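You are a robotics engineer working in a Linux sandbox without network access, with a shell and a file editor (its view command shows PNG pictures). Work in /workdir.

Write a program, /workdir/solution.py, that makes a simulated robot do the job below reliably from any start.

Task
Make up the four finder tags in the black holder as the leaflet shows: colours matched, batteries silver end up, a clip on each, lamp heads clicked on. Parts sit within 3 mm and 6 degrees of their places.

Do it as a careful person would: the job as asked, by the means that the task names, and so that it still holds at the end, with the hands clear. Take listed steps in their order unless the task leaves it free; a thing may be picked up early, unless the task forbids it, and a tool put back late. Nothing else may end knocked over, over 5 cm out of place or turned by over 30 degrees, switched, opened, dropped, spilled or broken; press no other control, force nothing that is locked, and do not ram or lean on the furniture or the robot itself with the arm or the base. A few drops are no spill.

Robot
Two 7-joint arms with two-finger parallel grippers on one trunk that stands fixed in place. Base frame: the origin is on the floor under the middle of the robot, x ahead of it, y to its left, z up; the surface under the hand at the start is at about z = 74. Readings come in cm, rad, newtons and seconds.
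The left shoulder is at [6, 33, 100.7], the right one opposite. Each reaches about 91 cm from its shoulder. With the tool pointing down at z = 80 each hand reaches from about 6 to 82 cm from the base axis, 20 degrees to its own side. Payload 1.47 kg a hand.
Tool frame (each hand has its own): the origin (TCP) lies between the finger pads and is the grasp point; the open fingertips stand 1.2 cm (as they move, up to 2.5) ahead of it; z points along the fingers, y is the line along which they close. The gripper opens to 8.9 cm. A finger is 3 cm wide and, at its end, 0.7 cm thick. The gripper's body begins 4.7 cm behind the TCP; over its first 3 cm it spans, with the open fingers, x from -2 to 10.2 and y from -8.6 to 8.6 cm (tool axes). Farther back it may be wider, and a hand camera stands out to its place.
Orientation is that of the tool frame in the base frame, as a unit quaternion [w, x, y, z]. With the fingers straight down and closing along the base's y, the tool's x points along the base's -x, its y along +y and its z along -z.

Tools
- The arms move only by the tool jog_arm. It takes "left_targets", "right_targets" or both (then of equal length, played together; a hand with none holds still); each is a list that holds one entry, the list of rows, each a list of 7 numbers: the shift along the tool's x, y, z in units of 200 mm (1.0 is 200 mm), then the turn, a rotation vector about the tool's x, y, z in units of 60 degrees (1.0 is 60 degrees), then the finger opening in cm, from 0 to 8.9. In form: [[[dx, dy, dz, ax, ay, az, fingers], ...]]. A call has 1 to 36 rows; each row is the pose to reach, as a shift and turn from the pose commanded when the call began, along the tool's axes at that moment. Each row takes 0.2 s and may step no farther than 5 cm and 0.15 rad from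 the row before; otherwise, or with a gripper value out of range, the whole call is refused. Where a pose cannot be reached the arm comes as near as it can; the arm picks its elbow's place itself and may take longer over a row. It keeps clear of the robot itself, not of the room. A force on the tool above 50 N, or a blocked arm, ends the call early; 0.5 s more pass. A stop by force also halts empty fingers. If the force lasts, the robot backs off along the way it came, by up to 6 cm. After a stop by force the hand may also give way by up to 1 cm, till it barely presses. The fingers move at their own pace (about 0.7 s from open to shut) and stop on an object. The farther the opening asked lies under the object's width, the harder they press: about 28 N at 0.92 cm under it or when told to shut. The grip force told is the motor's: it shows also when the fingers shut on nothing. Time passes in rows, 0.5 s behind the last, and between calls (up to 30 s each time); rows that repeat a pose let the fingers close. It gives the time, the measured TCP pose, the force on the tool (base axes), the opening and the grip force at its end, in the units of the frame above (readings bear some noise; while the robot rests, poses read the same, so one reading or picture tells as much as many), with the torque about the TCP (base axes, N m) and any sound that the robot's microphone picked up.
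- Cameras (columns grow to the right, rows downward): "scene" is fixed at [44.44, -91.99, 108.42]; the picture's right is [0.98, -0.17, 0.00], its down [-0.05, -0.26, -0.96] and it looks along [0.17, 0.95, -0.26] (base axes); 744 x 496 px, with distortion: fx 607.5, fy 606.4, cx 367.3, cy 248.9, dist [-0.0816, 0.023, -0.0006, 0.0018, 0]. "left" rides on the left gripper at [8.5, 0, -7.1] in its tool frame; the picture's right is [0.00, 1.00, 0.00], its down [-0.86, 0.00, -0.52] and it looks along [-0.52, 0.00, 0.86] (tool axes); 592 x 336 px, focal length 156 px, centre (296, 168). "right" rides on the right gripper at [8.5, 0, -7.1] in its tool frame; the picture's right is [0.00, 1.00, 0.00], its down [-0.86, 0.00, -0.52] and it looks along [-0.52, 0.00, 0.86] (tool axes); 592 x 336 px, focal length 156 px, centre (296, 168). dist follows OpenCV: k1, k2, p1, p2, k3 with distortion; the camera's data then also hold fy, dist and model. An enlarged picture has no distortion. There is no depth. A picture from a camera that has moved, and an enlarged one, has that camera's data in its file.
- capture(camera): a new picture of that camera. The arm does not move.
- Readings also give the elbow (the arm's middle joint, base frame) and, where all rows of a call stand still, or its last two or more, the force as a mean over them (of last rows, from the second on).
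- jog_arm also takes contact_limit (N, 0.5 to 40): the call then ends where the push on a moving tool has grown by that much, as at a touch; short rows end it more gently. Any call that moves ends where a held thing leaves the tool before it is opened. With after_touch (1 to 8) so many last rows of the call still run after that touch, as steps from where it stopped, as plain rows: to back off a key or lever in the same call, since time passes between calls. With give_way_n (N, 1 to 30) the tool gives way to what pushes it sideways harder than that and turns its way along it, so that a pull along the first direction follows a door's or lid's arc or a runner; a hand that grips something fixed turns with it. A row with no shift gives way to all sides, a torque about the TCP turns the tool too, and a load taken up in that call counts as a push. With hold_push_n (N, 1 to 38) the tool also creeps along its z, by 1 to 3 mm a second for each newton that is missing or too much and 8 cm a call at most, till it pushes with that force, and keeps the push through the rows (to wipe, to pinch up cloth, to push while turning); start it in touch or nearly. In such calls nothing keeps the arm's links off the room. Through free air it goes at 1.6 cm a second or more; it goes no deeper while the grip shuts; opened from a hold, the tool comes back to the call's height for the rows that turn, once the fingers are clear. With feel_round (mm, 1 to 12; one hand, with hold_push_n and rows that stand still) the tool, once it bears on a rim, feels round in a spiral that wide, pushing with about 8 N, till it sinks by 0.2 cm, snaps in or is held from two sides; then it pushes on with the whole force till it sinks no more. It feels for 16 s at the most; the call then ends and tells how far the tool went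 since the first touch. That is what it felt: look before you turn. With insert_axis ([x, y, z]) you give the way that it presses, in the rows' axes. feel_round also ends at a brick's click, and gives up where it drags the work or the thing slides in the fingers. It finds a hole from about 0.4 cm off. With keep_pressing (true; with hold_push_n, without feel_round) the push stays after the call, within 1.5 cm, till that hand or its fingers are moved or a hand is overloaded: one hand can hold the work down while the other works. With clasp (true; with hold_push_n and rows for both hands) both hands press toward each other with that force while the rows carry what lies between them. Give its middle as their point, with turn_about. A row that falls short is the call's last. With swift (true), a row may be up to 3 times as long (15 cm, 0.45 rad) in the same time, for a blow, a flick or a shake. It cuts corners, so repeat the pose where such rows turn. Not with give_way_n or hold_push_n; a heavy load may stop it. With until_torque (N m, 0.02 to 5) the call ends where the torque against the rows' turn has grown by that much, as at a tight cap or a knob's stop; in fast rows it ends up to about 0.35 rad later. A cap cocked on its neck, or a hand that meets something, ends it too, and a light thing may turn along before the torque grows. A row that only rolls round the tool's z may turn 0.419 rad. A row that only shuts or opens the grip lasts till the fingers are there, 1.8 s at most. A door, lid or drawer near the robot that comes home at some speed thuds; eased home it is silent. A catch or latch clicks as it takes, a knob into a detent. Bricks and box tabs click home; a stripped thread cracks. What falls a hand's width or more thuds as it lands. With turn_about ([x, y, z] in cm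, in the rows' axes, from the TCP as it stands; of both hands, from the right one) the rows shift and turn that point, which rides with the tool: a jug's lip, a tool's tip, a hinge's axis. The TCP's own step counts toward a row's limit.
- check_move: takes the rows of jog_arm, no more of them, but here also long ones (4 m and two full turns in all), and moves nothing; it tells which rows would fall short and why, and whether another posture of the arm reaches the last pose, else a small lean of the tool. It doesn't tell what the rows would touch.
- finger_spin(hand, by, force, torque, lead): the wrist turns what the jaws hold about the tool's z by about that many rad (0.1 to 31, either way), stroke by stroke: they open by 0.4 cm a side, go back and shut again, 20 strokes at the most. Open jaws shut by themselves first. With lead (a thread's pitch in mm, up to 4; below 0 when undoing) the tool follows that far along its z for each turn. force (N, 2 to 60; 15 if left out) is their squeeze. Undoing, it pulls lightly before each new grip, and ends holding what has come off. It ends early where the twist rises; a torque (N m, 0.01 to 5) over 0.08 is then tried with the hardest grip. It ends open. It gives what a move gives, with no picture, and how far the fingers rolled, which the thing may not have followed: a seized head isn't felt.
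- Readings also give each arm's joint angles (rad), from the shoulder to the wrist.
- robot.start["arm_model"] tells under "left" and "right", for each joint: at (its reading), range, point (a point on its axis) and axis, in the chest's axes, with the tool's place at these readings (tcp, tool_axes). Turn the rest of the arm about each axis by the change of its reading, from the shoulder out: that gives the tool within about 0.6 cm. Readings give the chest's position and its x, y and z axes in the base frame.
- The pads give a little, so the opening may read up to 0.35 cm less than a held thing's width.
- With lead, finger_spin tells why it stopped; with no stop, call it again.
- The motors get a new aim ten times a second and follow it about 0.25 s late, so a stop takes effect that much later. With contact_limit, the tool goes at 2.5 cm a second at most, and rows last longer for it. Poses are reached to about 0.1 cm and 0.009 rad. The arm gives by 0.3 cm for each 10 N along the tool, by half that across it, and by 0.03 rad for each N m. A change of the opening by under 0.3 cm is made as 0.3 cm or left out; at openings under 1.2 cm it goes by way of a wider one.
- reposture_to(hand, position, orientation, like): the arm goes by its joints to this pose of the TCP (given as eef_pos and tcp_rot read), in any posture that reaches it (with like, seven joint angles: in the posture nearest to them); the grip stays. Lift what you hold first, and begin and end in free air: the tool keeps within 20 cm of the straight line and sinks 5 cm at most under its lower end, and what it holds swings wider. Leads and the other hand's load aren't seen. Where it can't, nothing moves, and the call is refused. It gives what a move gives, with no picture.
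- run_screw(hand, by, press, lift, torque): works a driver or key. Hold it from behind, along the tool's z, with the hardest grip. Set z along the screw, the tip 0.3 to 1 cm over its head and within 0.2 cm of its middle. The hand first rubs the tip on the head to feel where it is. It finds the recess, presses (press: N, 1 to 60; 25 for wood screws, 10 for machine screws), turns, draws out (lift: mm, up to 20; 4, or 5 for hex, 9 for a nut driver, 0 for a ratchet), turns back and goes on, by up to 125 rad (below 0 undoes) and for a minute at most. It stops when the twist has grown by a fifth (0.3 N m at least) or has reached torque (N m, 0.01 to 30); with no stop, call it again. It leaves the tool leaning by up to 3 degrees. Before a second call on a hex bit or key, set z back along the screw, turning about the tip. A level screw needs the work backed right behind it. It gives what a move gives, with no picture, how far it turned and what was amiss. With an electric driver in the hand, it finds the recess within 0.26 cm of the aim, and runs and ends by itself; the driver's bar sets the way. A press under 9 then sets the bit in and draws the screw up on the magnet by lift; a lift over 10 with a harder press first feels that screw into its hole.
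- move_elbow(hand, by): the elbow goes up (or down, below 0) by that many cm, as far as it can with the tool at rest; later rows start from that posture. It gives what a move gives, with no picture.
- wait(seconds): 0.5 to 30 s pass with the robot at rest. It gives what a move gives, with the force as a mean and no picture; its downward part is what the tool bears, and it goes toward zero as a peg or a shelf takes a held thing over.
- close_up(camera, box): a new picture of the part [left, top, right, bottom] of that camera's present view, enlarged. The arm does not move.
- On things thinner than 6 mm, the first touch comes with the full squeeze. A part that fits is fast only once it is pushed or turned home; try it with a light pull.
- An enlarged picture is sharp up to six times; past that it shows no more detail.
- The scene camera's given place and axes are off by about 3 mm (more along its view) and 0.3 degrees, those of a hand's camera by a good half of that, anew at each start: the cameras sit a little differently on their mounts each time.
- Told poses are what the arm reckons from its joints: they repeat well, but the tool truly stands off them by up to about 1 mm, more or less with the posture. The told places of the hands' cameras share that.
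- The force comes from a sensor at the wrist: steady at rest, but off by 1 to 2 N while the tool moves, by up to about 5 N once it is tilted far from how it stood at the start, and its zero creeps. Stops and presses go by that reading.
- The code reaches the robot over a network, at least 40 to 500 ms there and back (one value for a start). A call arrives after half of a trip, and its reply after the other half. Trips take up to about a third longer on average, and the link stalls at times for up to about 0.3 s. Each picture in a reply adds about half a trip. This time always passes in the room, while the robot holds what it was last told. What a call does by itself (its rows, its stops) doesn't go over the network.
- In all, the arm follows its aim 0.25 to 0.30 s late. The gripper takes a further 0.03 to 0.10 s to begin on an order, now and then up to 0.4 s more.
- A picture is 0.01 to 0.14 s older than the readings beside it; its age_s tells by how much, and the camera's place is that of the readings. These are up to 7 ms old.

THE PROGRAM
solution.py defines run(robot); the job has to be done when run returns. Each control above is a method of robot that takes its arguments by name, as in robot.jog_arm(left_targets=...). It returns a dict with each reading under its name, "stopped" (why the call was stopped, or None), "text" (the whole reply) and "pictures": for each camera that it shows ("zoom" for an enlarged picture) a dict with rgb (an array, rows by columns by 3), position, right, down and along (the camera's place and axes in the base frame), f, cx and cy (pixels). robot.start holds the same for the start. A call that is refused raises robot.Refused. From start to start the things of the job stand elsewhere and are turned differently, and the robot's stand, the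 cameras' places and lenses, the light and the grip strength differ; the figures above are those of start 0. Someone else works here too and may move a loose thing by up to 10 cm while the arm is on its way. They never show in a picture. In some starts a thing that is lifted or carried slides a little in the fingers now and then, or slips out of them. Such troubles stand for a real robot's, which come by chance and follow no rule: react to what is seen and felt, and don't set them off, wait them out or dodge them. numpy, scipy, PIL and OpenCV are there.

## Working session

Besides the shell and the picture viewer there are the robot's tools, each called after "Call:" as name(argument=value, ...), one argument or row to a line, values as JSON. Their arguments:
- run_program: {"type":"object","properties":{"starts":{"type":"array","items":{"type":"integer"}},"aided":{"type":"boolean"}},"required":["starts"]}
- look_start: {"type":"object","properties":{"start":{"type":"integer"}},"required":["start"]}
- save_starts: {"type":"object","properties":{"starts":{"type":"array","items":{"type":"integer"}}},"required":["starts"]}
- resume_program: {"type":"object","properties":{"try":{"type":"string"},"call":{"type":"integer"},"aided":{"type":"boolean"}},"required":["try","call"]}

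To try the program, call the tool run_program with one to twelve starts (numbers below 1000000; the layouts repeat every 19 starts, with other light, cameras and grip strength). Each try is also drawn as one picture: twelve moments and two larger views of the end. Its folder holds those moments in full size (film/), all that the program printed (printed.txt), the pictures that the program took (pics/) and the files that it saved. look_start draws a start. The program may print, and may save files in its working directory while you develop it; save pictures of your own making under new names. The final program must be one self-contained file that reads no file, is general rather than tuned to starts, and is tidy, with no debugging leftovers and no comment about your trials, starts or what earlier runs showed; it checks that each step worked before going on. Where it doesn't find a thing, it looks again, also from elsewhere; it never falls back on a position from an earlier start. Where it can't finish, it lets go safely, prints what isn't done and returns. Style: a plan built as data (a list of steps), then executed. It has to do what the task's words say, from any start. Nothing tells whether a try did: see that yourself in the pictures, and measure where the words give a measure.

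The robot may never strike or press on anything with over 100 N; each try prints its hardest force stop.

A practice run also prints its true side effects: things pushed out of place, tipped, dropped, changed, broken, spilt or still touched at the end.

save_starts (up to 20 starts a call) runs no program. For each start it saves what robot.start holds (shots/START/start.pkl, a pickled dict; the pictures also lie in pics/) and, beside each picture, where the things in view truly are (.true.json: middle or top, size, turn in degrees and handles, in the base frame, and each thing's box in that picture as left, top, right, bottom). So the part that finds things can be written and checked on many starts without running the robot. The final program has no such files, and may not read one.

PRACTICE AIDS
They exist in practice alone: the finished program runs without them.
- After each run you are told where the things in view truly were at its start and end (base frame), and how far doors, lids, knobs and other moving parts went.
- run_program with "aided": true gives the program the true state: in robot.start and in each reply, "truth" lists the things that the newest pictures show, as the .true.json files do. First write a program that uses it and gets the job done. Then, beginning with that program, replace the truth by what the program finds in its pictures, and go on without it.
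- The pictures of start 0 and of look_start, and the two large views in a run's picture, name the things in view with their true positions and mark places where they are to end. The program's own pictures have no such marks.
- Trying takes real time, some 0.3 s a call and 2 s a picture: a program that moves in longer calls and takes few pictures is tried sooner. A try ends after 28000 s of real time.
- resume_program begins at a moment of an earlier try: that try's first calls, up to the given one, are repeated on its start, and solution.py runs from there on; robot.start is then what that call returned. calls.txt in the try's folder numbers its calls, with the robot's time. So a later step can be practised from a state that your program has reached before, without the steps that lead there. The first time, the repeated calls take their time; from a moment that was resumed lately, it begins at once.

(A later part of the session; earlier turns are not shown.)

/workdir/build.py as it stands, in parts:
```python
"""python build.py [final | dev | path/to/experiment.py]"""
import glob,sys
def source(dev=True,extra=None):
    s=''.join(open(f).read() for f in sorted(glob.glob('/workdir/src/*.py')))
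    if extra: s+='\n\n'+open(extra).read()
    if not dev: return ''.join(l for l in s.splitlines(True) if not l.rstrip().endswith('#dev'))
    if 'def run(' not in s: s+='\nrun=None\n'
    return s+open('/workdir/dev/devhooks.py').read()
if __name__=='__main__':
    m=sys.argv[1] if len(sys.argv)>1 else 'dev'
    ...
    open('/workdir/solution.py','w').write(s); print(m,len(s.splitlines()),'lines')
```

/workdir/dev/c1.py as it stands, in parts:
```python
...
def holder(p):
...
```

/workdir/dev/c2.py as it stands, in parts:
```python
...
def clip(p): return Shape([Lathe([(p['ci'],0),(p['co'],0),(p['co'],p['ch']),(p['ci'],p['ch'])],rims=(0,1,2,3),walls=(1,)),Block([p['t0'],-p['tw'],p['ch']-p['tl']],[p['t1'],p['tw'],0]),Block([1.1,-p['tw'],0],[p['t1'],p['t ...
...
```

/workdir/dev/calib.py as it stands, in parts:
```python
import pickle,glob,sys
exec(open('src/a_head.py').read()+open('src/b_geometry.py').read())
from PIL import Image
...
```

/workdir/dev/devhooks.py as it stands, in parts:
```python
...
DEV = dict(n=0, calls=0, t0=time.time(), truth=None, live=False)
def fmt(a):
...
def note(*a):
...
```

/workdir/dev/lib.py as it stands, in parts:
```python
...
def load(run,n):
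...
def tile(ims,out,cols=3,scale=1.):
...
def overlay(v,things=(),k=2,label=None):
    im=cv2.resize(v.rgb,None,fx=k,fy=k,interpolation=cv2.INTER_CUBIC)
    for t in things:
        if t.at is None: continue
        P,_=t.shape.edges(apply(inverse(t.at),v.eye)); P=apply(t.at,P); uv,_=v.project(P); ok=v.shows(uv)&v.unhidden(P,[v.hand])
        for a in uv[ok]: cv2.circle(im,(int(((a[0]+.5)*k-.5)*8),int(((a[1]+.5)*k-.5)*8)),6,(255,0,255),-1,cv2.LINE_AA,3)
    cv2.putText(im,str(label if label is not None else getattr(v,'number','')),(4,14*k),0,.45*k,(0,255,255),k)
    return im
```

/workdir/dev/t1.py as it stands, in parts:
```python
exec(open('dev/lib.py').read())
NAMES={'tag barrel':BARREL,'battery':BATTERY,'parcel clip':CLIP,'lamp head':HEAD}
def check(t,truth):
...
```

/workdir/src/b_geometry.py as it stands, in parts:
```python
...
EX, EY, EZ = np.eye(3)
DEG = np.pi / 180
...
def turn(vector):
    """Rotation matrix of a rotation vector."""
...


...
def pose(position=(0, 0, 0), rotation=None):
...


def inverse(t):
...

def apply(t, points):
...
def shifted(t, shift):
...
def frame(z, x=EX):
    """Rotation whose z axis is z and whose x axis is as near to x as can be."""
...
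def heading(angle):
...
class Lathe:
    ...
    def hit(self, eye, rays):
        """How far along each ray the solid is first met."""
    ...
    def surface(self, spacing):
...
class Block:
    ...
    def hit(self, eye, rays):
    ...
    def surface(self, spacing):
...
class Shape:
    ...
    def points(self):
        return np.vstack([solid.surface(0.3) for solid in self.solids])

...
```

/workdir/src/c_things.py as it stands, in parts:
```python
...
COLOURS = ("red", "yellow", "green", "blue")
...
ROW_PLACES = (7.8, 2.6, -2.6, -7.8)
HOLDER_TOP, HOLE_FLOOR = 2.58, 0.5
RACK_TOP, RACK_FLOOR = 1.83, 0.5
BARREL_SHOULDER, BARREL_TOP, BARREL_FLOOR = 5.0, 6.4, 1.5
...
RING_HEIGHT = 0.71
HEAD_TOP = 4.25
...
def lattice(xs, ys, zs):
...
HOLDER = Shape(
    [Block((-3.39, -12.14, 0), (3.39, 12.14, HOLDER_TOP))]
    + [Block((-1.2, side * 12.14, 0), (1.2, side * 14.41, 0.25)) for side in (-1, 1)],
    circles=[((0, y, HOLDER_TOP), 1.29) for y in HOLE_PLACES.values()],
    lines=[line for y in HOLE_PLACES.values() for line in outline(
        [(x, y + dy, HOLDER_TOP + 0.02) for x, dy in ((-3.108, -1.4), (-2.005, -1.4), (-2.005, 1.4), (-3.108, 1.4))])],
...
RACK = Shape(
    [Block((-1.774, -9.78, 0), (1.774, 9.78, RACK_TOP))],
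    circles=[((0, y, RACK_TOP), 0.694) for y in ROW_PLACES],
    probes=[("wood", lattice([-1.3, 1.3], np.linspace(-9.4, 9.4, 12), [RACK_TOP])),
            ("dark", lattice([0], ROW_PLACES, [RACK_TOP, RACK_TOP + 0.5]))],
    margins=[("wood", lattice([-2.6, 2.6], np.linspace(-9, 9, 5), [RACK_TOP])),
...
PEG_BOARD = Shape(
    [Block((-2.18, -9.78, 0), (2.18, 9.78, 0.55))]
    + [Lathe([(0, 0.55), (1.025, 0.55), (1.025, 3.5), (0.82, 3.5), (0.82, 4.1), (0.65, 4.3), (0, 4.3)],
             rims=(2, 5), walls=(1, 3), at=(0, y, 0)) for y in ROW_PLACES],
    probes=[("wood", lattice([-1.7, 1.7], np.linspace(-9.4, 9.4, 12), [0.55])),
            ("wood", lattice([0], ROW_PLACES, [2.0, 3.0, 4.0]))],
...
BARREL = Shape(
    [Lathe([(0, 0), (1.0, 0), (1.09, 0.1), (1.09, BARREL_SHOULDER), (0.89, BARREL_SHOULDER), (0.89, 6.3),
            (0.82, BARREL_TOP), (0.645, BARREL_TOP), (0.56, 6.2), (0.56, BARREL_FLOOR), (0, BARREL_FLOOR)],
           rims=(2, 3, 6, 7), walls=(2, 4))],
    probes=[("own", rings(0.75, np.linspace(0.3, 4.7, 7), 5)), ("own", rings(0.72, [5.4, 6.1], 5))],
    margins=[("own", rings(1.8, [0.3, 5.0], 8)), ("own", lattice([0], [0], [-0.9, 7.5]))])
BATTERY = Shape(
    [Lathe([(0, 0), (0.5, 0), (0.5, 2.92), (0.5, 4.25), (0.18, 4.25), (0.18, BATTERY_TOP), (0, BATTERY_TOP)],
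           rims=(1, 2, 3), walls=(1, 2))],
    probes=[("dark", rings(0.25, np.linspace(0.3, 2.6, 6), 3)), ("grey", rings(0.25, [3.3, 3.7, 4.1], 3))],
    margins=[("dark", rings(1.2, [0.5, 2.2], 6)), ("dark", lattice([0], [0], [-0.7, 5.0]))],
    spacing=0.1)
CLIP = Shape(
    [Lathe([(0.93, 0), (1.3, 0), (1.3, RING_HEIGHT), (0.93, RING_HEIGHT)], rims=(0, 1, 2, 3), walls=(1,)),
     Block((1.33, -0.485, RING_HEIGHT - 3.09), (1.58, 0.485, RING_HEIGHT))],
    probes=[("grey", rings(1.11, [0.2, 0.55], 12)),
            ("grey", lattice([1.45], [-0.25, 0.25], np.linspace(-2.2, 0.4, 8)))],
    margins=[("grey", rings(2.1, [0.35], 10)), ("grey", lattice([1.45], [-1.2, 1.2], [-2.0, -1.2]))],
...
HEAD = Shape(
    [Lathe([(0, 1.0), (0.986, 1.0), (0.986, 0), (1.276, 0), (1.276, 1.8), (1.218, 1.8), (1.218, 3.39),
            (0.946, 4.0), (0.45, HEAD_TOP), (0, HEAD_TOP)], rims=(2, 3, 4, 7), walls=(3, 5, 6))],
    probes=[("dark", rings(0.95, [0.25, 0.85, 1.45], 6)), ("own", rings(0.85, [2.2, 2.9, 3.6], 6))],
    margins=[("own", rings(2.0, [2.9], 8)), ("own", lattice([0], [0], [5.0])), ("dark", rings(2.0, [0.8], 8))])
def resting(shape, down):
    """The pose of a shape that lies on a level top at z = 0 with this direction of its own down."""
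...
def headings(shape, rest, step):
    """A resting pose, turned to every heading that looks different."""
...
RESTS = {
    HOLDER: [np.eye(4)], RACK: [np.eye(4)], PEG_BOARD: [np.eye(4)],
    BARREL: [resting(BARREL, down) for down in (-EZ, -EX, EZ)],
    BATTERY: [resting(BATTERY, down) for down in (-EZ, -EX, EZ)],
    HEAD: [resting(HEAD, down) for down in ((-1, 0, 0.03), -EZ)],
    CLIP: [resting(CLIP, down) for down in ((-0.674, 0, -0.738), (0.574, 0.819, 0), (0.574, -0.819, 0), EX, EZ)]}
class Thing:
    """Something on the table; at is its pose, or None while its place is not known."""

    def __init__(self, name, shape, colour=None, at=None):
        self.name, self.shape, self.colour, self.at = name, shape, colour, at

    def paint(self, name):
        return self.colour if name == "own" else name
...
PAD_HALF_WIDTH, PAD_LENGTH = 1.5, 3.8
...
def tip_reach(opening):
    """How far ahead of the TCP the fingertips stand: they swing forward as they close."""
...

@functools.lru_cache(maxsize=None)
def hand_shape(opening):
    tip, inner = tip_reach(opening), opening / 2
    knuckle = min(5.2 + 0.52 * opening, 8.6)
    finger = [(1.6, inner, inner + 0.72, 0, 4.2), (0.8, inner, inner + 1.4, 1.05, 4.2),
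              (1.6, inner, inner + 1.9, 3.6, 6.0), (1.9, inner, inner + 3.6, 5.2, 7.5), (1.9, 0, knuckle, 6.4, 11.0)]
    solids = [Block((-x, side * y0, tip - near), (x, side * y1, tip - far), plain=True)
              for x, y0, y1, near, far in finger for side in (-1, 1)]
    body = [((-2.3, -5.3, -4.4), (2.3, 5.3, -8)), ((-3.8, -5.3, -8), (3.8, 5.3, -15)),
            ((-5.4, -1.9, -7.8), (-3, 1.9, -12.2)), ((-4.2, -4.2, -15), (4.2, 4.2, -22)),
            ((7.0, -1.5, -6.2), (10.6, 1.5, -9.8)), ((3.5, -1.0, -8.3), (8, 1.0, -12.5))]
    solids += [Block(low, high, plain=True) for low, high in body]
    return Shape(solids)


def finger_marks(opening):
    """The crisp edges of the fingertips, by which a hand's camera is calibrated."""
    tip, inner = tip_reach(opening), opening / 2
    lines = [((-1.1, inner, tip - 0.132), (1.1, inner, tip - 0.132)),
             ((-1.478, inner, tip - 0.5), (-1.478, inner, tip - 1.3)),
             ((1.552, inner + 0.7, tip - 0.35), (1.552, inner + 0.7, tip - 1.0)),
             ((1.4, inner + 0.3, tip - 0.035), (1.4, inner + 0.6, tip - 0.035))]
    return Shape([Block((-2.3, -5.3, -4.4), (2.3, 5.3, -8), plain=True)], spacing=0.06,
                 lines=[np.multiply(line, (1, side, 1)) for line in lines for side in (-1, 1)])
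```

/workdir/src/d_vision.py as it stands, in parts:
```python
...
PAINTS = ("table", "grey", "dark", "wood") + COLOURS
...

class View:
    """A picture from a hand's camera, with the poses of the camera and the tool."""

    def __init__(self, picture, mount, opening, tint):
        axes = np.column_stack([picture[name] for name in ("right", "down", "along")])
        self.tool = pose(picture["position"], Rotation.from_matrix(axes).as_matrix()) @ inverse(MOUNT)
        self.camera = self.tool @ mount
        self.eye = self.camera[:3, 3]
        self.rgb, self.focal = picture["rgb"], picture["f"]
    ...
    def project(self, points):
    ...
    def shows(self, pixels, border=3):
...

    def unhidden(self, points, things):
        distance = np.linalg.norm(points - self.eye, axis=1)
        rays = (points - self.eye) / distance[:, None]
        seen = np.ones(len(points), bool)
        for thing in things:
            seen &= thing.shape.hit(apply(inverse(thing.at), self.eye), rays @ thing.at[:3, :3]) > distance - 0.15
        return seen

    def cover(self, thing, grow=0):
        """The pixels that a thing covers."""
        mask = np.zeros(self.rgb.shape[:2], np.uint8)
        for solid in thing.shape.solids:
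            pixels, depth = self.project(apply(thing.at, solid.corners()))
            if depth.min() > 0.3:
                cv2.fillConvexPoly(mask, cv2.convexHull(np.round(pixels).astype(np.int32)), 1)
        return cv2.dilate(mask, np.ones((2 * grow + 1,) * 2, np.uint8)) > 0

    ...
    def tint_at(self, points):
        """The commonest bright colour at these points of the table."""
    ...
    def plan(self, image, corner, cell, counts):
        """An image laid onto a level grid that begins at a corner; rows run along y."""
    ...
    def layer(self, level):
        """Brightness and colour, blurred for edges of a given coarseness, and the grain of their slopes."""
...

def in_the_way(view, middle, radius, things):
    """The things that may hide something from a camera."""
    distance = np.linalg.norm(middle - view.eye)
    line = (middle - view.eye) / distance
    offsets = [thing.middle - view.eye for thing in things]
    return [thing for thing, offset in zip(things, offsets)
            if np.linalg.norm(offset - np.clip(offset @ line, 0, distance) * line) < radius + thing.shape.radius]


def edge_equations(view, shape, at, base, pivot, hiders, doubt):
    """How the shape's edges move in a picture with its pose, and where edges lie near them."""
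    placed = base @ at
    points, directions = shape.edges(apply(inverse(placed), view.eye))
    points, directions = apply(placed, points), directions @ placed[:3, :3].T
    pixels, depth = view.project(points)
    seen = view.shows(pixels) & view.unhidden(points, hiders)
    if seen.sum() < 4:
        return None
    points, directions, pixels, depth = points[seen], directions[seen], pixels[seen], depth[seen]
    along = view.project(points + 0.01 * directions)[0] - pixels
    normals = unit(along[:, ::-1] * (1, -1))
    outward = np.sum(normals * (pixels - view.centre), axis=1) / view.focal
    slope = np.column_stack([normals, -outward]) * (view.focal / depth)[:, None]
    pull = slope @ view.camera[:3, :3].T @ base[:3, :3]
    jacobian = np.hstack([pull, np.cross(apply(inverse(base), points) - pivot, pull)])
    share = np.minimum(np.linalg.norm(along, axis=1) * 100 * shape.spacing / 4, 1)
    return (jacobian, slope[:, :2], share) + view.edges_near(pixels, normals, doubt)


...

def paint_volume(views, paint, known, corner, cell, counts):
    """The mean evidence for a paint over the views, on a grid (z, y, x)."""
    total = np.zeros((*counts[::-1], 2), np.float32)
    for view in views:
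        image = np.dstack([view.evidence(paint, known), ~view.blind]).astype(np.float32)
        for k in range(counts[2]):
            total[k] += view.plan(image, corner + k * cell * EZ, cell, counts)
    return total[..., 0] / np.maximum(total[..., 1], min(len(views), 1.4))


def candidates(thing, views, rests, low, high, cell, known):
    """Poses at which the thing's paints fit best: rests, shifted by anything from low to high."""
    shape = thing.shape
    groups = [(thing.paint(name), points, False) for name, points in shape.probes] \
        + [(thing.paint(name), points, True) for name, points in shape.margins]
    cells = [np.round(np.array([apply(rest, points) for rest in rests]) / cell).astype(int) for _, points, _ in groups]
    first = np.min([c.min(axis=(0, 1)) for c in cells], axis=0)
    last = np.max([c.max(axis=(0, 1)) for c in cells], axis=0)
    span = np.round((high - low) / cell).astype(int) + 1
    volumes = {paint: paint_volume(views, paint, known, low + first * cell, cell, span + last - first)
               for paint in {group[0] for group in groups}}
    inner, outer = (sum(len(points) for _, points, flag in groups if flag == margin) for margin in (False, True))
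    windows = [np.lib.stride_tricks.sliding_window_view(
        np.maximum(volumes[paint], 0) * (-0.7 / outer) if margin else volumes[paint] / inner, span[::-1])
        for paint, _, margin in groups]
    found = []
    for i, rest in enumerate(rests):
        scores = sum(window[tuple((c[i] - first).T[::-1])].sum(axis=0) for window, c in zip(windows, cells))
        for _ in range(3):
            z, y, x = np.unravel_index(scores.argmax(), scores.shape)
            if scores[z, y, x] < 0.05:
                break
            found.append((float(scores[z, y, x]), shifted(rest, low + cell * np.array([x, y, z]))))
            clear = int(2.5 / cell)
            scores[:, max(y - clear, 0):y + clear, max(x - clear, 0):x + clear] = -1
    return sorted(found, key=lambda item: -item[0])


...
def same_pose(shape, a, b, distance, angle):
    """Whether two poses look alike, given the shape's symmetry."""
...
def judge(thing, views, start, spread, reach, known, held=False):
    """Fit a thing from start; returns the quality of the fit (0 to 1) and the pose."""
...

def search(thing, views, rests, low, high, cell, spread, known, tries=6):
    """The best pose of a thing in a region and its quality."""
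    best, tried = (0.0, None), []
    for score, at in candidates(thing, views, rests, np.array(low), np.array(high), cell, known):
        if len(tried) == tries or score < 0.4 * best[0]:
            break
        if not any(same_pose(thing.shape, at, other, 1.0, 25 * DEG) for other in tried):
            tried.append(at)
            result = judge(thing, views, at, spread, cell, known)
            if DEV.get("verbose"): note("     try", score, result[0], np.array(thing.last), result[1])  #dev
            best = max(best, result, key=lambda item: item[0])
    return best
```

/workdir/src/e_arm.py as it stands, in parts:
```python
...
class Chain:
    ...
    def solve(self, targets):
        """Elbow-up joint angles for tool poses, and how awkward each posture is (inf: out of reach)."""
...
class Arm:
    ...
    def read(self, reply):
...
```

View /workdir/tmp/a.png

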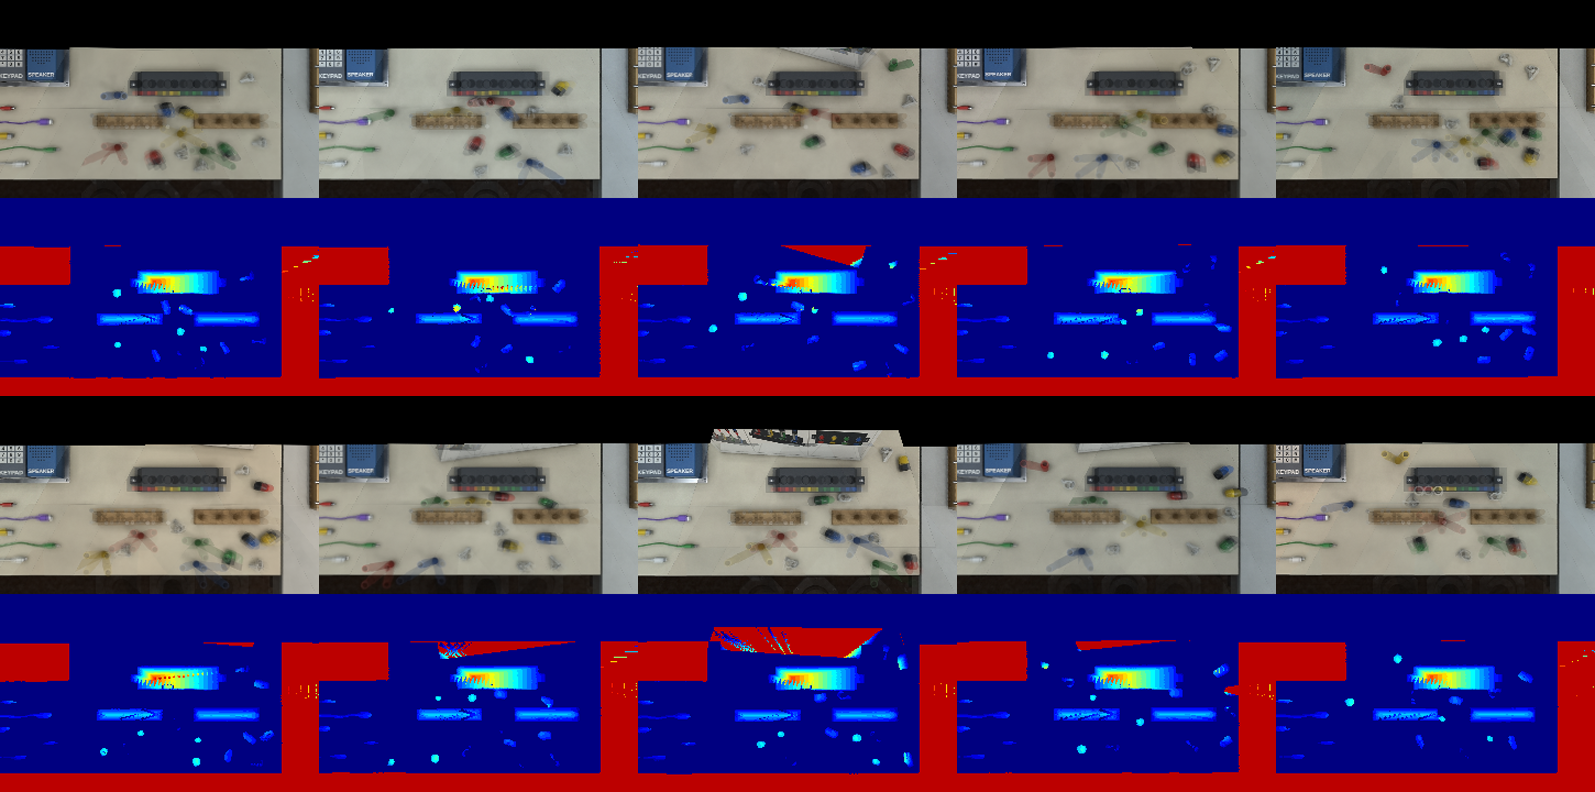

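```bash
cd /workdir
python - <<'E'
s=open('src/b_geometry.py').read()
s=s.replace("solid.surface(0.3) for solid in self.solids","solid.surface(0.2) for solid in self.solids")
open('src/b_geometry.py','w').write(s)
s=open('src/c_things.py').read()
s=s.replace('''    def __init__(self, name, shape, colour=None, at=None):
        self.name, self.shape, self.colour, self.at = name, shape, colour, at
''','''    def __init__(self, name, shape, colour=None, at=None):
        self.name, self.shape, self.colour, self.at = name, shape, colour, at
        self.last_seen, self.sure, self.tag = None, False, None
''')
s=s.replace('''            ((7.0, -1.5, -6.2)''','''            ((-12, -12, -22), (12, 12, -29)), ((7.0, -1.5, -6.2)''')
s=s.replace('''def finger_marks(opening):''','''@functools.lru_cache(maxsize=None)
def hand_points(opening):
    """Points on the hand and wrist; they lie closest on the fingertips."""
    solids = hand_shape(opening).solids
    spacings = [0.3 if solid.high[2] > 0 else 0.8 if solid.high[2] > -15 else 1.8 for solid in solids]
    return np.vstack([solid.surface(spacing) for solid, spacing in zip(solids, spacings)]).astype(np.float32)


def finger_marks(opening):''')
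open('src/c_things.py','w').write(s)

s=open('src/d_vision.py').read()
a=s.index('    def unhidden(self'); b=s.index('    def cover(')
s=s[:a]+s[b:]
s=s.replace('''class View:''','''def in_the_way(eye, middle, radius, things):
    """The things that may hide something from an eye."""
    distance = np.linalg.norm(middle - eye)
    line = (middle - eye) / distance
    offsets = [thing.middle - eye for thing in things]
    return [thing for thing, offset in zip(things, offsets)
            if np.linalg.norm(offset - np.clip(offset @ line, 0, distance) * line) < radius + thing.shape.radius]


def unhidden(eye, points, things):
    distance = np.linalg.norm(points - eye, axis=1)
    rays = (points - eye) / distance[:, None]
    seen = np.ones(len(points), bool)
    for thing in things:
        seen &= thing.shape.hit(apply(inverse(thing.at), eye), rays @ thing.at[:3, :3]) > distance - 0.15
    return seen


class View:''')
a=s.index('def in_the_way(view'); b=s.index('def edge_equations')
s=s[:a]+s[b:]
s=s.replace('view.unhidden(','unhidden(view.eye, ').replace('in_the_way(view, ','in_the_way(view.eye, ')
a=s.index('def search(thing')
s=s[:a]+'''def search(thing, views, rests, low, high, cell, spread, known, tries=6):
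    """The quality and the pose of a thing's best fit in a region."""
    best, tried = (0.0, None), []
    for score, at in candidates(thing, views, rests, np.array(low), np.array(high), cell, known):
        if len(tried) == tries or score < 0.4 * best[0]:
            break
        if not any(same_pose(thing.shape, at, other, 1.0, 25 * DEG) for other in tried):
            tried.append(at)
            result = judge(thing, views, at, spread, cell, known)
            if DEV.get("verbose"): note("     try", score, result[0], np.array(thing.last), result[1])  #dev
            best = max(best, result, key=lambda item: item[0])
    return best


def all_rests(shape, table, step):
    return [shifted(at, table * EZ) for rest in RESTS[shape] for at in headings(shape, rest, step)]


def all_leanings(shape, table):
    """Poses in every orientation, with the lowest point on the table."""
    heights = np.linspace(-1, 1, 92)[1:-1]
    downs = [np.sqrt(1 - z * z) * heading(2.4 * k) + z * EZ for k, z in enumerate(heights)]
    if shape is not CLIP:
        downs = [(-np.sin(angle), 0, np.cos(angle)) for angle in np.arange(0, 181, 15) * DEG]
    return [shifted(at, table * EZ) for down in downs for at in headings(shape, resting(shape, down), 20 * DEG)]


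def pin_down(thing, views, spot, table, known, radius=1.8):
    """The quality and pose of a part near a spot, however it lies."""
    low, high = np.r_[spot[:2] - radius, 0], np.r_[spot[:2] + radius, 0]
    views = [view for view in views if view.shows(view.project(np.r_[spot[:2], table + 1.5])[0], -10)]
    if not views:
        return 0.0, None
    best = search(thing, views, all_rests(thing.shape, table, 15 * DEG), low, high, 0.2, ON_TABLE, known, tries=4)
    if best[0] < CLEAR_FIT:
        quality, at = search(thing, views, all_leanings(thing.shape, table), low, high + 2.7 * EZ, 0.3, ANYHOW, known)
        best = max(best, (quality - 0.03, at), key=lambda item: item[0])
    return best


def spots_of(thing, views, low, high, table, known):
    """Places in a region where a part may lie, the likeliest first."""
    spots = []
    for _, at in candidates(thing, views, all_rests(thing.shape, table, 30 * DEG),
                            np.r_[low[:2], 0], np.r_[high[:2], 0], 0.35, known, peaks=12):
        spot = apply(at, thing.shape.middle)
        if all(np.linalg.norm((spot - other)[:2]) > 2.2 for other in spots):
            spots.append(spot)
    return spots
'''
s=s.replace("def candidates(thing, views, rests, low, high, cell, known):","def candidates(thing, views, rests, low, high, cell, known, peaks=1):").replace("for _ in range(3):\n            z, y, x","for _ in range(peaks):\n            z, y, x")
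s=s.replace('''def paint_volume(''','''ON_TABLE = (1, 1, 0.08, 0.02, 0.02, 0.5)
ANYHOW = (1, 1, 0.6, 0.4, 0.4, 0.5)
CLEAR_FIT, FAIR_FIT = 0.75, 0.55


def paint_volume(''')
open('src/d_vision.py','w').write(s)
s=open('dev/lib.py').read().replace('v.unhidden(P,','unhidden(v.eye,P,'); open('dev/lib.py','w').write(s)
E
cat > src/f_planner.py <<'E'


# ---------------------------------------------------------------- room to move

CELL = 0.1
ROOMS = (0.1, 0.22, 0.4, 0.7)
ROOM_COSTS = np.array([np.inf, 3.0, 1.2, 0.3, 0.0])


def disc(radius):
    return cv2.getStructuringElement(cv2.MORPH_ELLIPSE, (2 * int(round(radius / CELL)) + 1,) * 2)


class Ground:
    """The table as seen from above: where it is bare, and how high other people's things may stand."""

    def __init__(self, holder):
        self.level = holder.at[2, 3]
        self.corner = holder.at[:3, 3] - (45, 55, 0)
        self.counts = (800, 1200)
        self.bare = np.zeros(self.counts[::-1], bool)
        self.clutter = np.zeros(self.counts[::-1], np.float32)

    def cells(self, points):
        index = np.round((points[..., :2] - self.corner[:2]) / CELL).astype(np.int32)
        return np.clip(index[..., 1], 0, self.counts[1] - 1), np.clip(index[..., 0], 0, self.counts[0] - 1)

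    def raster(self, things):
        heights = np.zeros_like(self.clutter)
        for thing in things:
            points = thing.points
            np.maximum.at(heights, self.cells(points), points[:, 2] - self.level)
        return heights

    def chart(self, views, things):
        """Pale clutter may slope up as the leaflet does; any other is taken as a tall box too."""
        seen, bare, pale = (np.zeros_like(self.clutter) for _ in range(3))
        for view in views:
            clear = ~view.blind & ~np.any([view.cover(thing, 1) for thing in things], axis=0)
            for total, image in ((seen, clear), (bare, clear & (view.paints == PAINTS.index("table"))),
                                 (pale, clear & (view.paints == PAINTS.index("grey")))):
                total += view.plan(image.astype(np.float32), self.corner, CELL, self.counts)
        under = cv2.dilate(self.raster(things), disc(0.8)) > 0
        self.bare = (bare > 0.45 * np.maximum(seen, 1)) | under
        top = cv2.morphologyEx(self.bare.astype(np.uint8), cv2.MORPH_OPEN, disc(1.5))
        top = cv2.morphologyEx(top, cv2.MORPH_CLOSE, disc(2.0))
        labels = cv2.connectedComponents(top)[1]
        top = labels == labels[self.cells(things[0].middle)]
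        self.bare &= top
        boxes = cv2.morphologyEx((~top & (seen > 0.5) & (pale + bare < 0.3 * seen)).astype(np.uint8),
                                 cv2.MORPH_OPEN, disc(1.2))
        inside = cv2.distanceTransform((~top).astype(np.uint8), cv2.DIST_L2, 5) * CELL
        self.clutter = np.maximum(np.minimum(1.5 * inside, 22), 8.5 * boxes).astype(np.float32)
        self.clutter[:, :np.flatnonzero(top.sum(axis=0) > 200)[0] + 10] = 0
        self.top = top


class Terrain:
    """The heights of all things on the table, widened by several margins."""

    def __init__(self, ground, things):
        self.ground = ground
        heights = ground.raster(things)
        widened = [cv2.dilate(heights, disc(room)) for room in ROOMS]
        self.layers = [np.where(layer > 0, layer + room, 0.16 + 0.12 * room) for layer, room in zip(widened, ROOMS)]
        self.wide = np.maximum(cv2.dilate(widened[-1], disc(0.8)), cv2.dilate(ground.clutter, disc(0.5)))

    def placed(self, tools, points):
        world = points @ tools[:, :3, :3].transpose(0, 2, 1).astype(np.float32) + tools[:, None, :3, 3]
        return self.ground.cells(world), world[..., 2] - self.ground.level

    def cost(self, tools, points):
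        """How cramped it is for points of the tool's frame to come straight down to each tool pose."""
        costs = []
        for k in range(0, len(tools), 100):
            cells, heights = self.placed(tools[k:k + 100], points)
            room = np.sum([np.all(heights > layer[cells], axis=1) for layer in self.layers], axis=0)
            into = np.max(self.ground.clutter[cells] - heights, axis=1)
            costs.append(ROOM_COSTS[room] + np.where(into > 0, 10 + 3 * into, np.clip(into + 1.5, 0, None) ** 2))
        return np.concatenate(costs)

    def lift(self, tools, points):
        """By how much each tool pose must rise to pass well over everything."""
        cells, heights = self.placed(tools, points)
        return np.max(self.wide[cells] - heights, axis=1) + 1.2


# ---------------------------------------------------------------- grips

Grip = namedtuple("Grip", "part width cost")
Kind = namedtuple("Kind", "name shape grips entry push")
Move = namedtuple("Move", "cost arm part tool grip slack goals")
SLACKS = {0.9: 0.0, 0.45: 1.2}


def grip_at(lean, spin, anchor, across, depth, width):
    """The part's pose in the tool's frame, when its anchor lies between the pads, depth behind the tips.

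    At lean 0 the tool points down the part's axis; a positive lean turns the camera toward its top.
    """
    rotation = turn(EZ * spin) @ frame(-EZ, -EX) @ turn(EY * lean)
    return inverse(pose(anchor - rotation @ (across, 0, tip_reach(width) - depth), rotation))


def bite(part, width, line):
    """How much of a contact line lies well on the pads."""
    points = apply(part, np.linspace(*line, 41))
    behind = tip_reach(width) - points[:, 2]
    on_pads = (np.abs(points[:, 0]) < PAD_HALF_WIDTH - 0.12) & (behind > 0.25) & (behind < PAD_LENGTH)
    return on_pads.mean() * np.linalg.norm(line[1] - line[0])


def lean_cost(lean):
    """Aiming is surest where the camera looks nearly down the part's axis."""
    return float(np.clip(abs(lean - 45 * DEG) / (45 * DEG) - 0.4, 0, 1.5) ** 2)


def round_grips(width, ends, heights, depths, least, enough):
    grips = []
    for lean, height, depth in itertools.product(np.arange(-170, 181, 10) * DEG, heights, depths):
        part = grip_at(lean, 0, height * EZ, 0, depth, width)
        held = bite(part, width, np.outer(ends, EZ))
        if held >= least:
            grips.append(Grip(part, width, 2 * max(1 - held / enough, 0) + lean_cost(lean)))
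    return grips


def clip_grips():
    grips = []
    for spin in np.array([0, 15, 30, 55, 90, 125, 150, 165, 180, -165, -150, -125, -90, -55, -30, -15]) * DEG:
        closing = heading(spin + 90 * DEG)
        extent = CLIP.points @ closing
        width, anchor = np.ptp(extent), RING_HEIGHT / 2 * EZ + closing * (extent.max() + extent.min()) / 2
        askew = {0: 0, 3: 0.2, 5: 0.6, 8: 2.0, 10: 1.0}[round(10 * abs(np.sin(spin)))]
        for lean, (across, depth) in itertools.product(
                np.arange(-168, 181, 15) * DEG, [(0, 0.6), (0, 0.85), (0.7, 0.7), (-0.7, 0.7), (0, 1.1)]):
            part = grip_at(lean, spin, anchor, across, depth, width)
            grips.append(Grip(part, round(width, 2), askew + lean_cost(lean) + abs(depth - 0.85) + abs(across)))
    return grips


def end_grips(length):
    """Grips from end to end, to free a lying part that has no room at its sides."""
    rotation = np.column_stack([-EY, EZ, -EX])
    return [Grip(inverse(pose(length / 2 * EZ - rotation @ (across, 0, tip_reach(length) - 0.7), rotation)), length, 4)
            for across in (-0.7, 0, 0.7)]


BARRELS = Kind("barrel", BARREL, round_grips(2.18, (0.1, BARREL_SHOULDER), (2.5, 3.3, 4.0, 4.6), (0.4, 0.8, 1.2),
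                                             1.2, 2.0), HOLDER_TOP - HOLE_FLOOR, 5)
BATTERIES = Kind("battery", BATTERY, round_grips(1.0, (0, 4.25), (2.2, 3.4, 3.8, 4.2), (0.3, 0.55, 0.8),
                                                 0.6, 1.2), 2.2, 4)
CLIPS = Kind("clip", CLIP, clip_grips(), 2.6, 4)
HEADS = Kind("lamp head", HEAD, round_grips(2.55, (0, 3.39), (1.5, 2.0, 2.5, 3.0), (0.2, 0.45, 0.7, 1.0), 1.3, 2.4)
             + end_grips(HEAD_TOP), BARREL_TOP - BARREL_SHOULDER - RING_HEIGHT, 30)
KINDS = {kind.shape: kind for kind in (BARRELS, BATTERIES, CLIPS, HEADS)}


def spun(shape, at, step=15):
    """The poses that a part of this shape looks the same in."""
    if shape is CLIP:
        return at[None]
    at = pose(at[:3, 3], frame(at[:3, 2], EZ if abs(at[2, 2]) < 0.9 else EX))
    return np.array([at @ pose(rotation=turn(EZ * angle)) for angle in np.arange(0, 360, step) * DEG])


def slant_cost(tools):
    """Tools are best kept near upright, with the fingers closing level."""
    tilt, roll = np.arccos(np.clip(-tools[:, 2, 2], -1, 1)), np.abs(np.arcsin(np.clip(tools[:, 2, 1], -1, 1)))
    return np.where((tilt < 82 * DEG) & (roll < 32 * DEG), 0.5 * (tilt / (50 * DEG)) ** 3 + (roll / (12 * DEG)) ** 2,
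                    np.inf)


def pick_options(part, terrain, arms):
    """The ways to take a part, as moves that have no goals yet; the cheapest first."""
    grips = KINDS[part.shape].grips
    poses = spun(part.shape, part.at)
    tools = (poses[None] @ np.array([inverse(grip.part) for grip in grips])[:, None]).reshape(-1, 4, 4)
    which = np.repeat(np.arange(len(grips)), len(poses))
    slant = slant_cost(tools)
    costs = slant + np.array([grip.cost for grip in grips])[which]
    widths = np.array([grip.width for grip in grips])[which]
    tips = tools[:, 2, 3] + tools[:, 2, 2] * tip_reach(widths) - 1.6 * np.abs(tools[:, 2, 0])
    usable = np.flatnonzero((slant < 4.5) & (tips > terrain.ground.level + 0.17))
    usable = usable[np.argsort(costs[usable])[:900]]
    cramped, slacks = np.full(len(tools), np.inf), np.zeros(len(tools))
    for width, (slack, extra) in itertools.product(set(widths[usable]), SLACKS.items()):
        some = usable[(widths[usable] == width) & (cramped[usable] > extra)]
        if len(some):
            cost = terrain.cost(tools[some], hand_points(round(width + slack, 1))) + extra
            slacks[some] = np.where(cost < cramped[some], slack, slacks[some])
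            cramped[some] = np.minimum(cost, cramped[some])
    usable = usable[np.isfinite(cramped[usable])]
    moves = {}
    for arm, extra in arms.items() if len(usable) else ():
        raised = tools[usable] + pose(5 * EZ) - np.eye(4)
        totals = costs[usable] + cramped[usable] + arm.chain.solve(raised)[1] + extra
        for i, total in sorted(zip(usable, totals), key=lambda item: item[1]):
            if np.isfinite(total):
                moves.setdefault((arm, which[i]), Move(total, arm, part, tools[i], grips[which[i]], slacks[i], None))
    return sorted(moves.values(), key=lambda move: move.cost)


def best_setting(arm, held, width, goals, terrain):
    """Cost and index of the goal pose to which an arm brings a part best, held as it is."""
    tools = goals @ inverse(held)
    costs = slant_cost(tools)
    for stage in (lambda some: arm.chain.solve(some + pose(3 * EZ) - np.eye(4))[1],
                  lambda some: terrain.cost(some, hand_points(round(width + 0.8, 1))),
                  lambda some: 0.3 * terrain.cost(some, hand_points(round(width, 1)))):
        usable = np.isfinite(costs)
        if usable.any():
            costs[usable] += stage(tools[usable])
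    return float(costs.min()), int(costs.argmin())


def best_move(options, goals, terrain, limit=np.inf):
    """The cheapest of the options, counting in what it costs to bring the part to one of the goals."""
    best, barred = None, set()
    for move in options:
        if move.cost >= limit:
            break
        key = move.arm, tuple(np.round(move.grip.part[:3, :3], 2).ravel())
        tools = goals @ inverse(move.grip.part)
        if key in barred or move.cost + slant_cost(tools).min() >= limit:
            continue
        cost = move.cost + best_setting(move.arm, move.grip.part, move.grip.width, goals, terrain)[0]
        if cost < limit:
            best, limit = move._replace(cost=cost, goals=goals), cost
        elif not np.isfinite(cost) and not np.isfinite(move.arm.chain.solve(tools)[1] + slant_cost(tools)).any():
            barred.add(key)
    return best
E
cat > dev/t3.py <<'E'
exec(open('dev/t1.py').read().split("if __name__")[0])
def world(s):
    r='runs/007_start%d'%s; hx,hy,truth=pickle.load(open(r+'/station.pkl','rb')); t0=time.time()
    V=[load(r,n) for n in (0,4,6,10,11,12)]
    for side,v0 in(('left',V[1]),('right',V[4])):
        tint=v0.tint_at(np.array([hx,hy,74])+lattice(np.arange(-20,5,.5),np.arange(-20,22,.5),[0]))
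        for v in V:
            if v.side==side: v.tint=tint
    known=[Thing('holder',HOLDER,at=pose((hx,hy,74))),Thing('rack',RACK,at=pose((hx-11,hy+14.5,74))),Thing('pegs',PEG_BOARD,at=pose((hx-11,hy-14.5,74)))]
    for t in known: t.at=judge(t,V,t.at,ON_TABLE,.3,[])[1]
    for y in ROW_PLACES: known.append(Thing('batt',BATTERY,at=known[1].at@pose((0,y,RACK_FLOOR))))
    g=Ground(known[0]); g.chart(V,known); low,high=np.array((hx-29,hy-32,74)),np.array((hx+14,hy+46,74))
    for n,sh,cols in(('barrel',BARREL,COLOURS),('head',HEAD,COLOURS),('clip',CLIP,[None])):
        o=[]
        for c in cols:
            t=Thing(n,sh,c); sp=[p for p in spots_of(t,V,low,high,74,known) if g.clutter[g.cells(p)]<1]; need=1 if c else 4; R=[]
            for p in sp[:need+4]:
                R.append(pin_down(t,V,p,74,known))
                if sum(q>CLEAR_FIT for q,_ in R)>=need: break
            R.sort(key=lambda a:-a[0])
            for i,(q,at) in enumerate(R):
                t=Thing(n,sh,c,at); k=check(t,truth); o.append('%.2f'%q+(' '+k if ('BAD' in k or 'NONE' in k) and i<need else '')+('' if i<need else 'x'))
                if i<need: known.append(t)
        print('  ',s,n,' | '.join(o),'%.1fs'%(time.time()-t0))
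    g.chart(V,known)
    pickle.dump(([(t.name,t.colour,t.at) for t in known],g.bare,g.clutter),open('tmp/w%d.pkl'%s,'wb'))
    return g
ims=[]
for s in map(int,sys.argv[1:]):
    g=world(s); im=cv2.applyColorMap((g.clutter*11).astype(np.uint8),cv2.COLORMAP_JET)[...,::-1].copy(); im[g.bare]=200; ims.append(np.ascontiguousarray(im.transpose(1,0,2)[::-1,::-1]))
tile(ims,'tmp/a%s.png'%sys.argv[1],5,.25)
E
export OMP_NUM_THREADS=1 OPENBLAS_NUM_THREADS=1; python dev/t3.py 0 1 2 3 4 > tmp/o1 2>&1 & python dev/t3.py 5 6 7 8 9 > tmp/o2 2>&1; wait; cat tmp/o1 tmp/o2; python dev/mont.py tmp/a.png 1 1 tmp/a0.png tmp/a5.png
```

```text
   0 barrel 0.89 | 0.89 | 0.85 | 0.89 2.0s
   0 head 0.80 | 0.78 | 0.83 | 0.89 4.1s
   0 clip 0.86 | 0.55 [8.768 40.87 1.174] tilt 179/42 BAD | 0.40 [8.602 -7.692 1.012] tilt 89/42 BAD | 0.39 [-0.286 -7.686 1.004] tilt 89/42 BAD | 0.39x | 0.36x | 0.35x | 0.35x 9.0s
   1 barrel 0.88 | 0.89 | 0.79 | 0.88 1.8s
   1 head 0.77 | 0.88 | 0.76 | 0.82 3.7s
   1 clip 0.84 | 0.80 | 0.57 [-5.571 33.68 -0.852] tilt 42/90 BAD | 0.44 [18.31 -11.83 1.022] tilt 89/43 BAD | 0.41x | 0.39x | 0.37x | 0.37x 8.1s
   2 barrel 0.85 | 0.83 | 0.86 | 0.84 1.8s
   2 head 0.81 | 0.77 | 0.78 | 0.85 4.0s
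   2 clip 0.84 | 0.83 | 0.80 | 0.75 | 0.56x | 0.47x | 0.45x | 0.39x 7.8s
   3 barrel 0.90 | 0.83 | 0.82 | 0.87 2.0s
   3 head 0.78 | 0.77 | 0.79 | 0.73 | 0.38x | 0.25x | 0.24x | 0.22x 5.8s
   3 clip 0.86 | 0.82 | 0.79 | 0.78 | 0.54x | 0.41x | 0.37x 9.0s
   4 barrel 0.90 | 0.81 | 0.85 | 0.79 2.0s
   4 head 0.72 | 0.63x | 0.63x | 0.30x | 0.29x | 0.88 | 0.85 | 0.87 5.8s
   4 clip 0.85 | 0.85 | 0.50 [-6.265 23.30 1.085] tilt 158/42 BAD | 0.39 [-5.426 -9.292 1.032] tilt 89/42 BAD | 0.39x | 0.38x | 0.37x | 0.36x 10.1s
   5 barrel 0.87 | 0.86 | 0.85 | 0.88 2.0s
   5 head 0.84 | 0.70 | 0.61x | 0.50x | 0.30x | 0.30x | 0.79 | 0.81 5.8s
   5 clip 0.85 | 0.78 | 0.50 [9.440 23.76 1.448] tilt 138/42 BAD | 0.37 [-5.748 -12.67 0.764] tilt 88/42 BAD | 0.35x | 0.32x | 0.29x | 0.28x 10.1s
   6 barrel 0.82 | 0.85 | 0.76 | 0.80 1.7s
   6 head 0.78 | 0.73 | 0.28x | 0.27x | 0.25x | 0.22x | 0.84 | 0.84 5.9s
   6 clip 0.82 | 0.76 | 0.56 [11.05 30.47 -0.048] tilt 42/42 BAD | 0.38 [5.733 -15.15 0.993] tilt 89/42 BAD | 0.36x | 0.34x | 0.34x | 0.33x 10.5s
   7 barrel 0.83 | 0.90 | 0.88 | 0.86 1.9s
   7 head 0.59 | 0.58x | 0.54x | 0.28x | 0.24x | 0.86 | 0.69 | 0.57x | 0.54x | 0.28x | 0.25x | 0.76 6.5s
   7 clip 0.87 | 0.87 | 0.76 | 0.49 [1.342 6.748 2.872] tilt 125/42 BAD | 0.49x | 0.41x | 0.38x | 0.37x 9.9s
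   8 barrel 0.87 | 0.89 | 0.85 | 0.89 1.8s
   8 head 0.85 | 0.75 | 0.63x | 0.29x | 0.28x | 0.25x | 0.81 | 0.86 5.5s
   8 clip 0.84 | 0.76 | 0.57 [11.39 -15.77 1.076] tilt 71/42 BAD | 0.54 [-10.40 18.92 1.114] tilt 144/42 BAD | 0.53x | 0.33x | 0.32x | 0.32x 9.8s
   9 barrel 0.86 | 0.93 | 0.85 | 0.89 1.9s
   9 head 0.84 | 0.86 | 0.82 | 0.85 3.6s
   9 clip 0.88 | 0.54 [-5.357 26.92 1.157] tilt 179/42 BAD | 0.40 [-4.342 -19.78 1.045] tilt 90/43 BAD | 0.39 [-14.99 -19.82 1.061] tilt 89/43 BAD | 0.36x | 0.36x | 0.34x | 0.34x 8.8s
```

View /workdir/tmp/a.png

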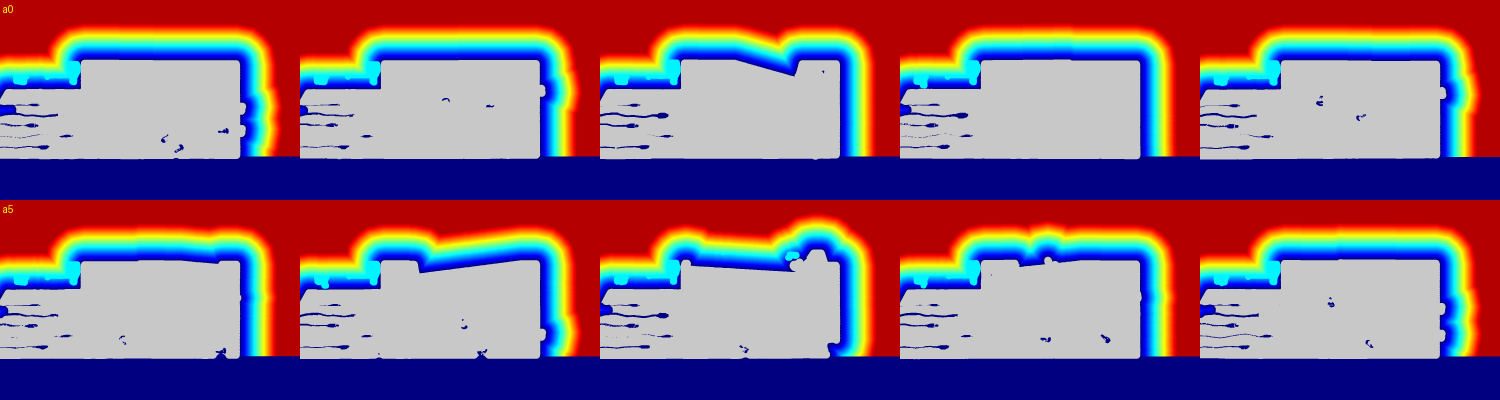

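```bash
cd /workdir && python - <<'E'
s=open('src/d_vision.py').read()
a=s.index('def paint_volume'); b=s.index('def candidates')
s=s[:a]+'''def paint_volume(views, paint, known, corner, cell, counts, widest):
    """The mean evidence for a paint over the views, on a grid (z, y, x); wider patches don't count."""
    total, weight = np.zeros((2, *counts[::-1]), np.float32)
    for view in views:
        image = np.dstack([view.evidence(paint, known), ~view.blind]).astype(np.float32)
        for k in range(counts[2]):
            evidence, seen = cv2.split(view.plan(image, corner + k * cell * EZ, cell, counts))
            if widest:
                patches = cv2.morphologyEx((evidence > 0).astype(np.uint8), cv2.MORPH_OPEN, disc(widest / 2, cell))
                evidence[(cv2.dilate(patches, disc(0.7, cell)) > 0) & (evidence > 0)] = -0.25
            total[k] += evidence
            weight[k] += seen
    return total / np.maximum(weight, min(len(views), 1.4))


'''+s[b:]
s=s.replace("cell, known, peaks=1):","cell, known, peaks=1, widest=None):").replace("cell, span + last - first)","cell, span + last - first, widest)").replace("known, peaks=12)","known, peaks=12, widest=4.5)")
s=s.replace('''def in_the_way(''','''def disc(radius, cell):
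    return cv2.getStructuringElement(cv2.MORPH_ELLIPSE, (2 * int(round(radius / cell)) + 1,) * 2)


def in_the_way(''')
open('src/d_vision.py','w').write(s)
s=open('src/f_planner.py').read()
a=s.index('def disc('); b=s.index('class Ground')
s=s[:a]+s[b:]
import re
s=re.sub(r'disc\(([a-z0-9.]+)\)',r'disc(\1, CELL)',s)
open('src/f_planner.py','w').write(s)
E
export OMP_NUM_THREADS=1 OPENBLAS_NUM_THREADS=1; python dev/t3.py 0 1 2 3 4 > tmp/o1 2>&1 & python dev/t3.py 5 6 7 8 9 > tmp/o2 2>&1; wait; cat tmp/o1 tmp/o2 | grep -v barrel | grep -v head
```

```text
   0 clip 0.86 | 0.83 | 0.76 | 0.70 | 0.55x | 0.48x | 0.40x | 0.40x 9.4s
   1 clip 0.84 | 0.80 | 0.76 | 0.58 [6.090 38.30 2.186] tilt 32/90 BAD | 0.57x | 0.53x | 0.44x | 0.39x 8.8s
   2 clip 0.84 | 0.83 | 0.80 | 0.75 | 0.56x | 0.47x | 0.46x | 0.34x 8.2s
   3 clip 0.86 | 0.82 | 0.79 | 0.78 | 0.54x 7.1s
   4 clip 0.85 | 0.85 | 0.85 | 0.81 | 0.63x | 0.50x 8.4s
   5 clip 0.85 | 0.78 | 0.74 | 0.73 | 0.56x | 0.51x | 0.50x | 0.47x 9.9s
   6 clip 0.82 | 0.76 | 0.72 | 0.70 | 0.56x | 0.53x | 0.45x | 0.42x 11.0s
   7 clip 0.87 | 0.87 | 0.76 | 0.74 | 0.52x | 0.49x | 0.48x 8.1s
   8 clip 0.84 | 0.79 | 0.79 | 0.73 | 0.59x | 0.57x | 0.54x | 0.53x 8.2s
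   9 clip 0.88 | 0.82 | 0.78 | 0.58 [6.644 21.23 0.864] tilt 90/42 BAD | 0.54x | 0.54x | 0.52x | 0.39x 7.4s
```

```bash
cd /workdir && cat > dev/t4.py <<'E'
exec(open('dev/t1.py').read().split("if __name__")[0])
SH={'holder':HOLDER,'rack':RACK,'pegs':PEG_BOARD,'batt':BATTERY,'barrel':BARREL,'head':HEAD,'clip':CLIP}
for s in map(int,sys.argv[1:]):
    r='runs/007_start%d'%s; hx,hy,truth=pickle.load(open(r+'/station.pkl','rb')); t0=time.time()
    V=[load(r,n) for n in (0,4,6,10,11,12)]
    for side,v0 in(('left',V[1]),('right',V[4])):
        tint=v0.tint_at(np.array([hx,hy,74])+lattice(np.arange(-20,5,.5),np.arange(-20,22,.5),[0]))
        for v in V:
            if v.side==side: v.tint=tint
    known=[Thing(n,SH[n],c,a) for n,c,a in pickle.load(open('tmp/w%d.pkl'%s,'rb'))[0] if n!='clip']
    t=Thing('clip',CLIP); low,high=np.array((hx-29,hy-32,74)),np.array((hx+14,hy+46,74))
    sp=spots_of(t,V,low,high,74,known); print([fmt(p[:2]) for p in sp])
    for x in truth:
        if x['name']=='parcel clip':
            q,t.at=pin_down(t,V,np.array(x['centre']),74,known); judge(t,V,t.at,ON_TABLE,.1,known); print(x['centre'],'rank',[i for i,p in enumerate(sp) if np.hypot(*(p-x['centre'])[:2])<2],'%.2f'%q,np.round(t.last,2),check(t,truth))
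E
python dev/t4.py 1 9
```

```text
['[52.20 -23.75]', '[46.60 0.750]', '[60.95 36.10]', '[72.50 38.20]', '[73.90 41.70]', '[74.25 34.70]', '[63.40 -15.00]', '[75.30 39.25]', '[72.15 34.00]', '[72.85 29.10]', '[71.10 41.35]', '[47.65 42.05]', '[79.85 42.05]', '[75.65 36.45]', '[72.15 31.20]', '[70.05 -34.95]', '[75.30 29.10]', '[62.00 38.20]', '[50.10 -35.30]', '[65.50 -13.60]', '[82.30 42.05]', '[59.90 38.90]', '[66.55 2.850]', '[76.00 32.95]', '[77.40 42.05]']
[66.5, 2.7, 75.2] rank [22] 0.55 [  0.77   0.39 124.29] [-0.126 0.083 0.021] tilt 89/90
[46.6, 0.8, 74.4] rank [1] 0.84 [  0.79   0.9  259.47] [-0.126 0.116 -0.053] tilt 42/42
[52.3, -23.9, 74.4] rank [0] 0.80 [  0.8    0.82 220.77] [-0.059 0.133 -0.041] tilt 42/43
[63.5, -14.4, 75.7] rank [6] 0.76 [  0.81   0.78 225.65] [-0.089 0.062 -0.108] tilt 109/111
['[57.60 -11.05]', '[51.65 40.75]', '[62.50 35.50]', '[56.20 13.45]', '[39.75 -1.950]', '[62.50 41.45]', '[62.50 37.95]', '[64.25 39.70]', '[62.50 46.35]', '[64.25 43.55]', '[63.20 33.40]', '[71.60 47.05]', '[49.55 40.05]', '[61.80 43.55]', '[68.80 47.05]', '[39.40 47.05]', '[65.65 41.80]', '[66.00 38.30]', '[64.60 47.05]', '[61.10 -29.95]', '[65.30 34.10]', '[52.00 43.20]', '[59.00 8.550]', '[54.80 32.35]', '[57.60 -8.600]', '[73.00 32.70]', '[39.40 -30.30]', '[49.90 44.60]', '[42.20 -30.30]', '[66.00 44.95]']
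[56.2, 13.4, 74.4] rank [3] 0.82 [  0.85   0.84 195.81] [-0.024 -0.027 -0.033] tilt 42/42
[57.8, -11.0, 74.4] rank [0] 0.89 [  0.89   0.91 129.84] [-0.005 -0.038 -0.049] tilt 42/43
[39.6, -1.9, 74.4] rank [4] 0.78 [  0.78   0.79 285.45] [-0.040 -0.027 -0.042] tilt 42/42
[59.0, 8.1, 75.8] rank [22] 0.75 [  0.78   0.76 164.95] [0.099 0.326 0.213] tilt 13/0 BAD
```

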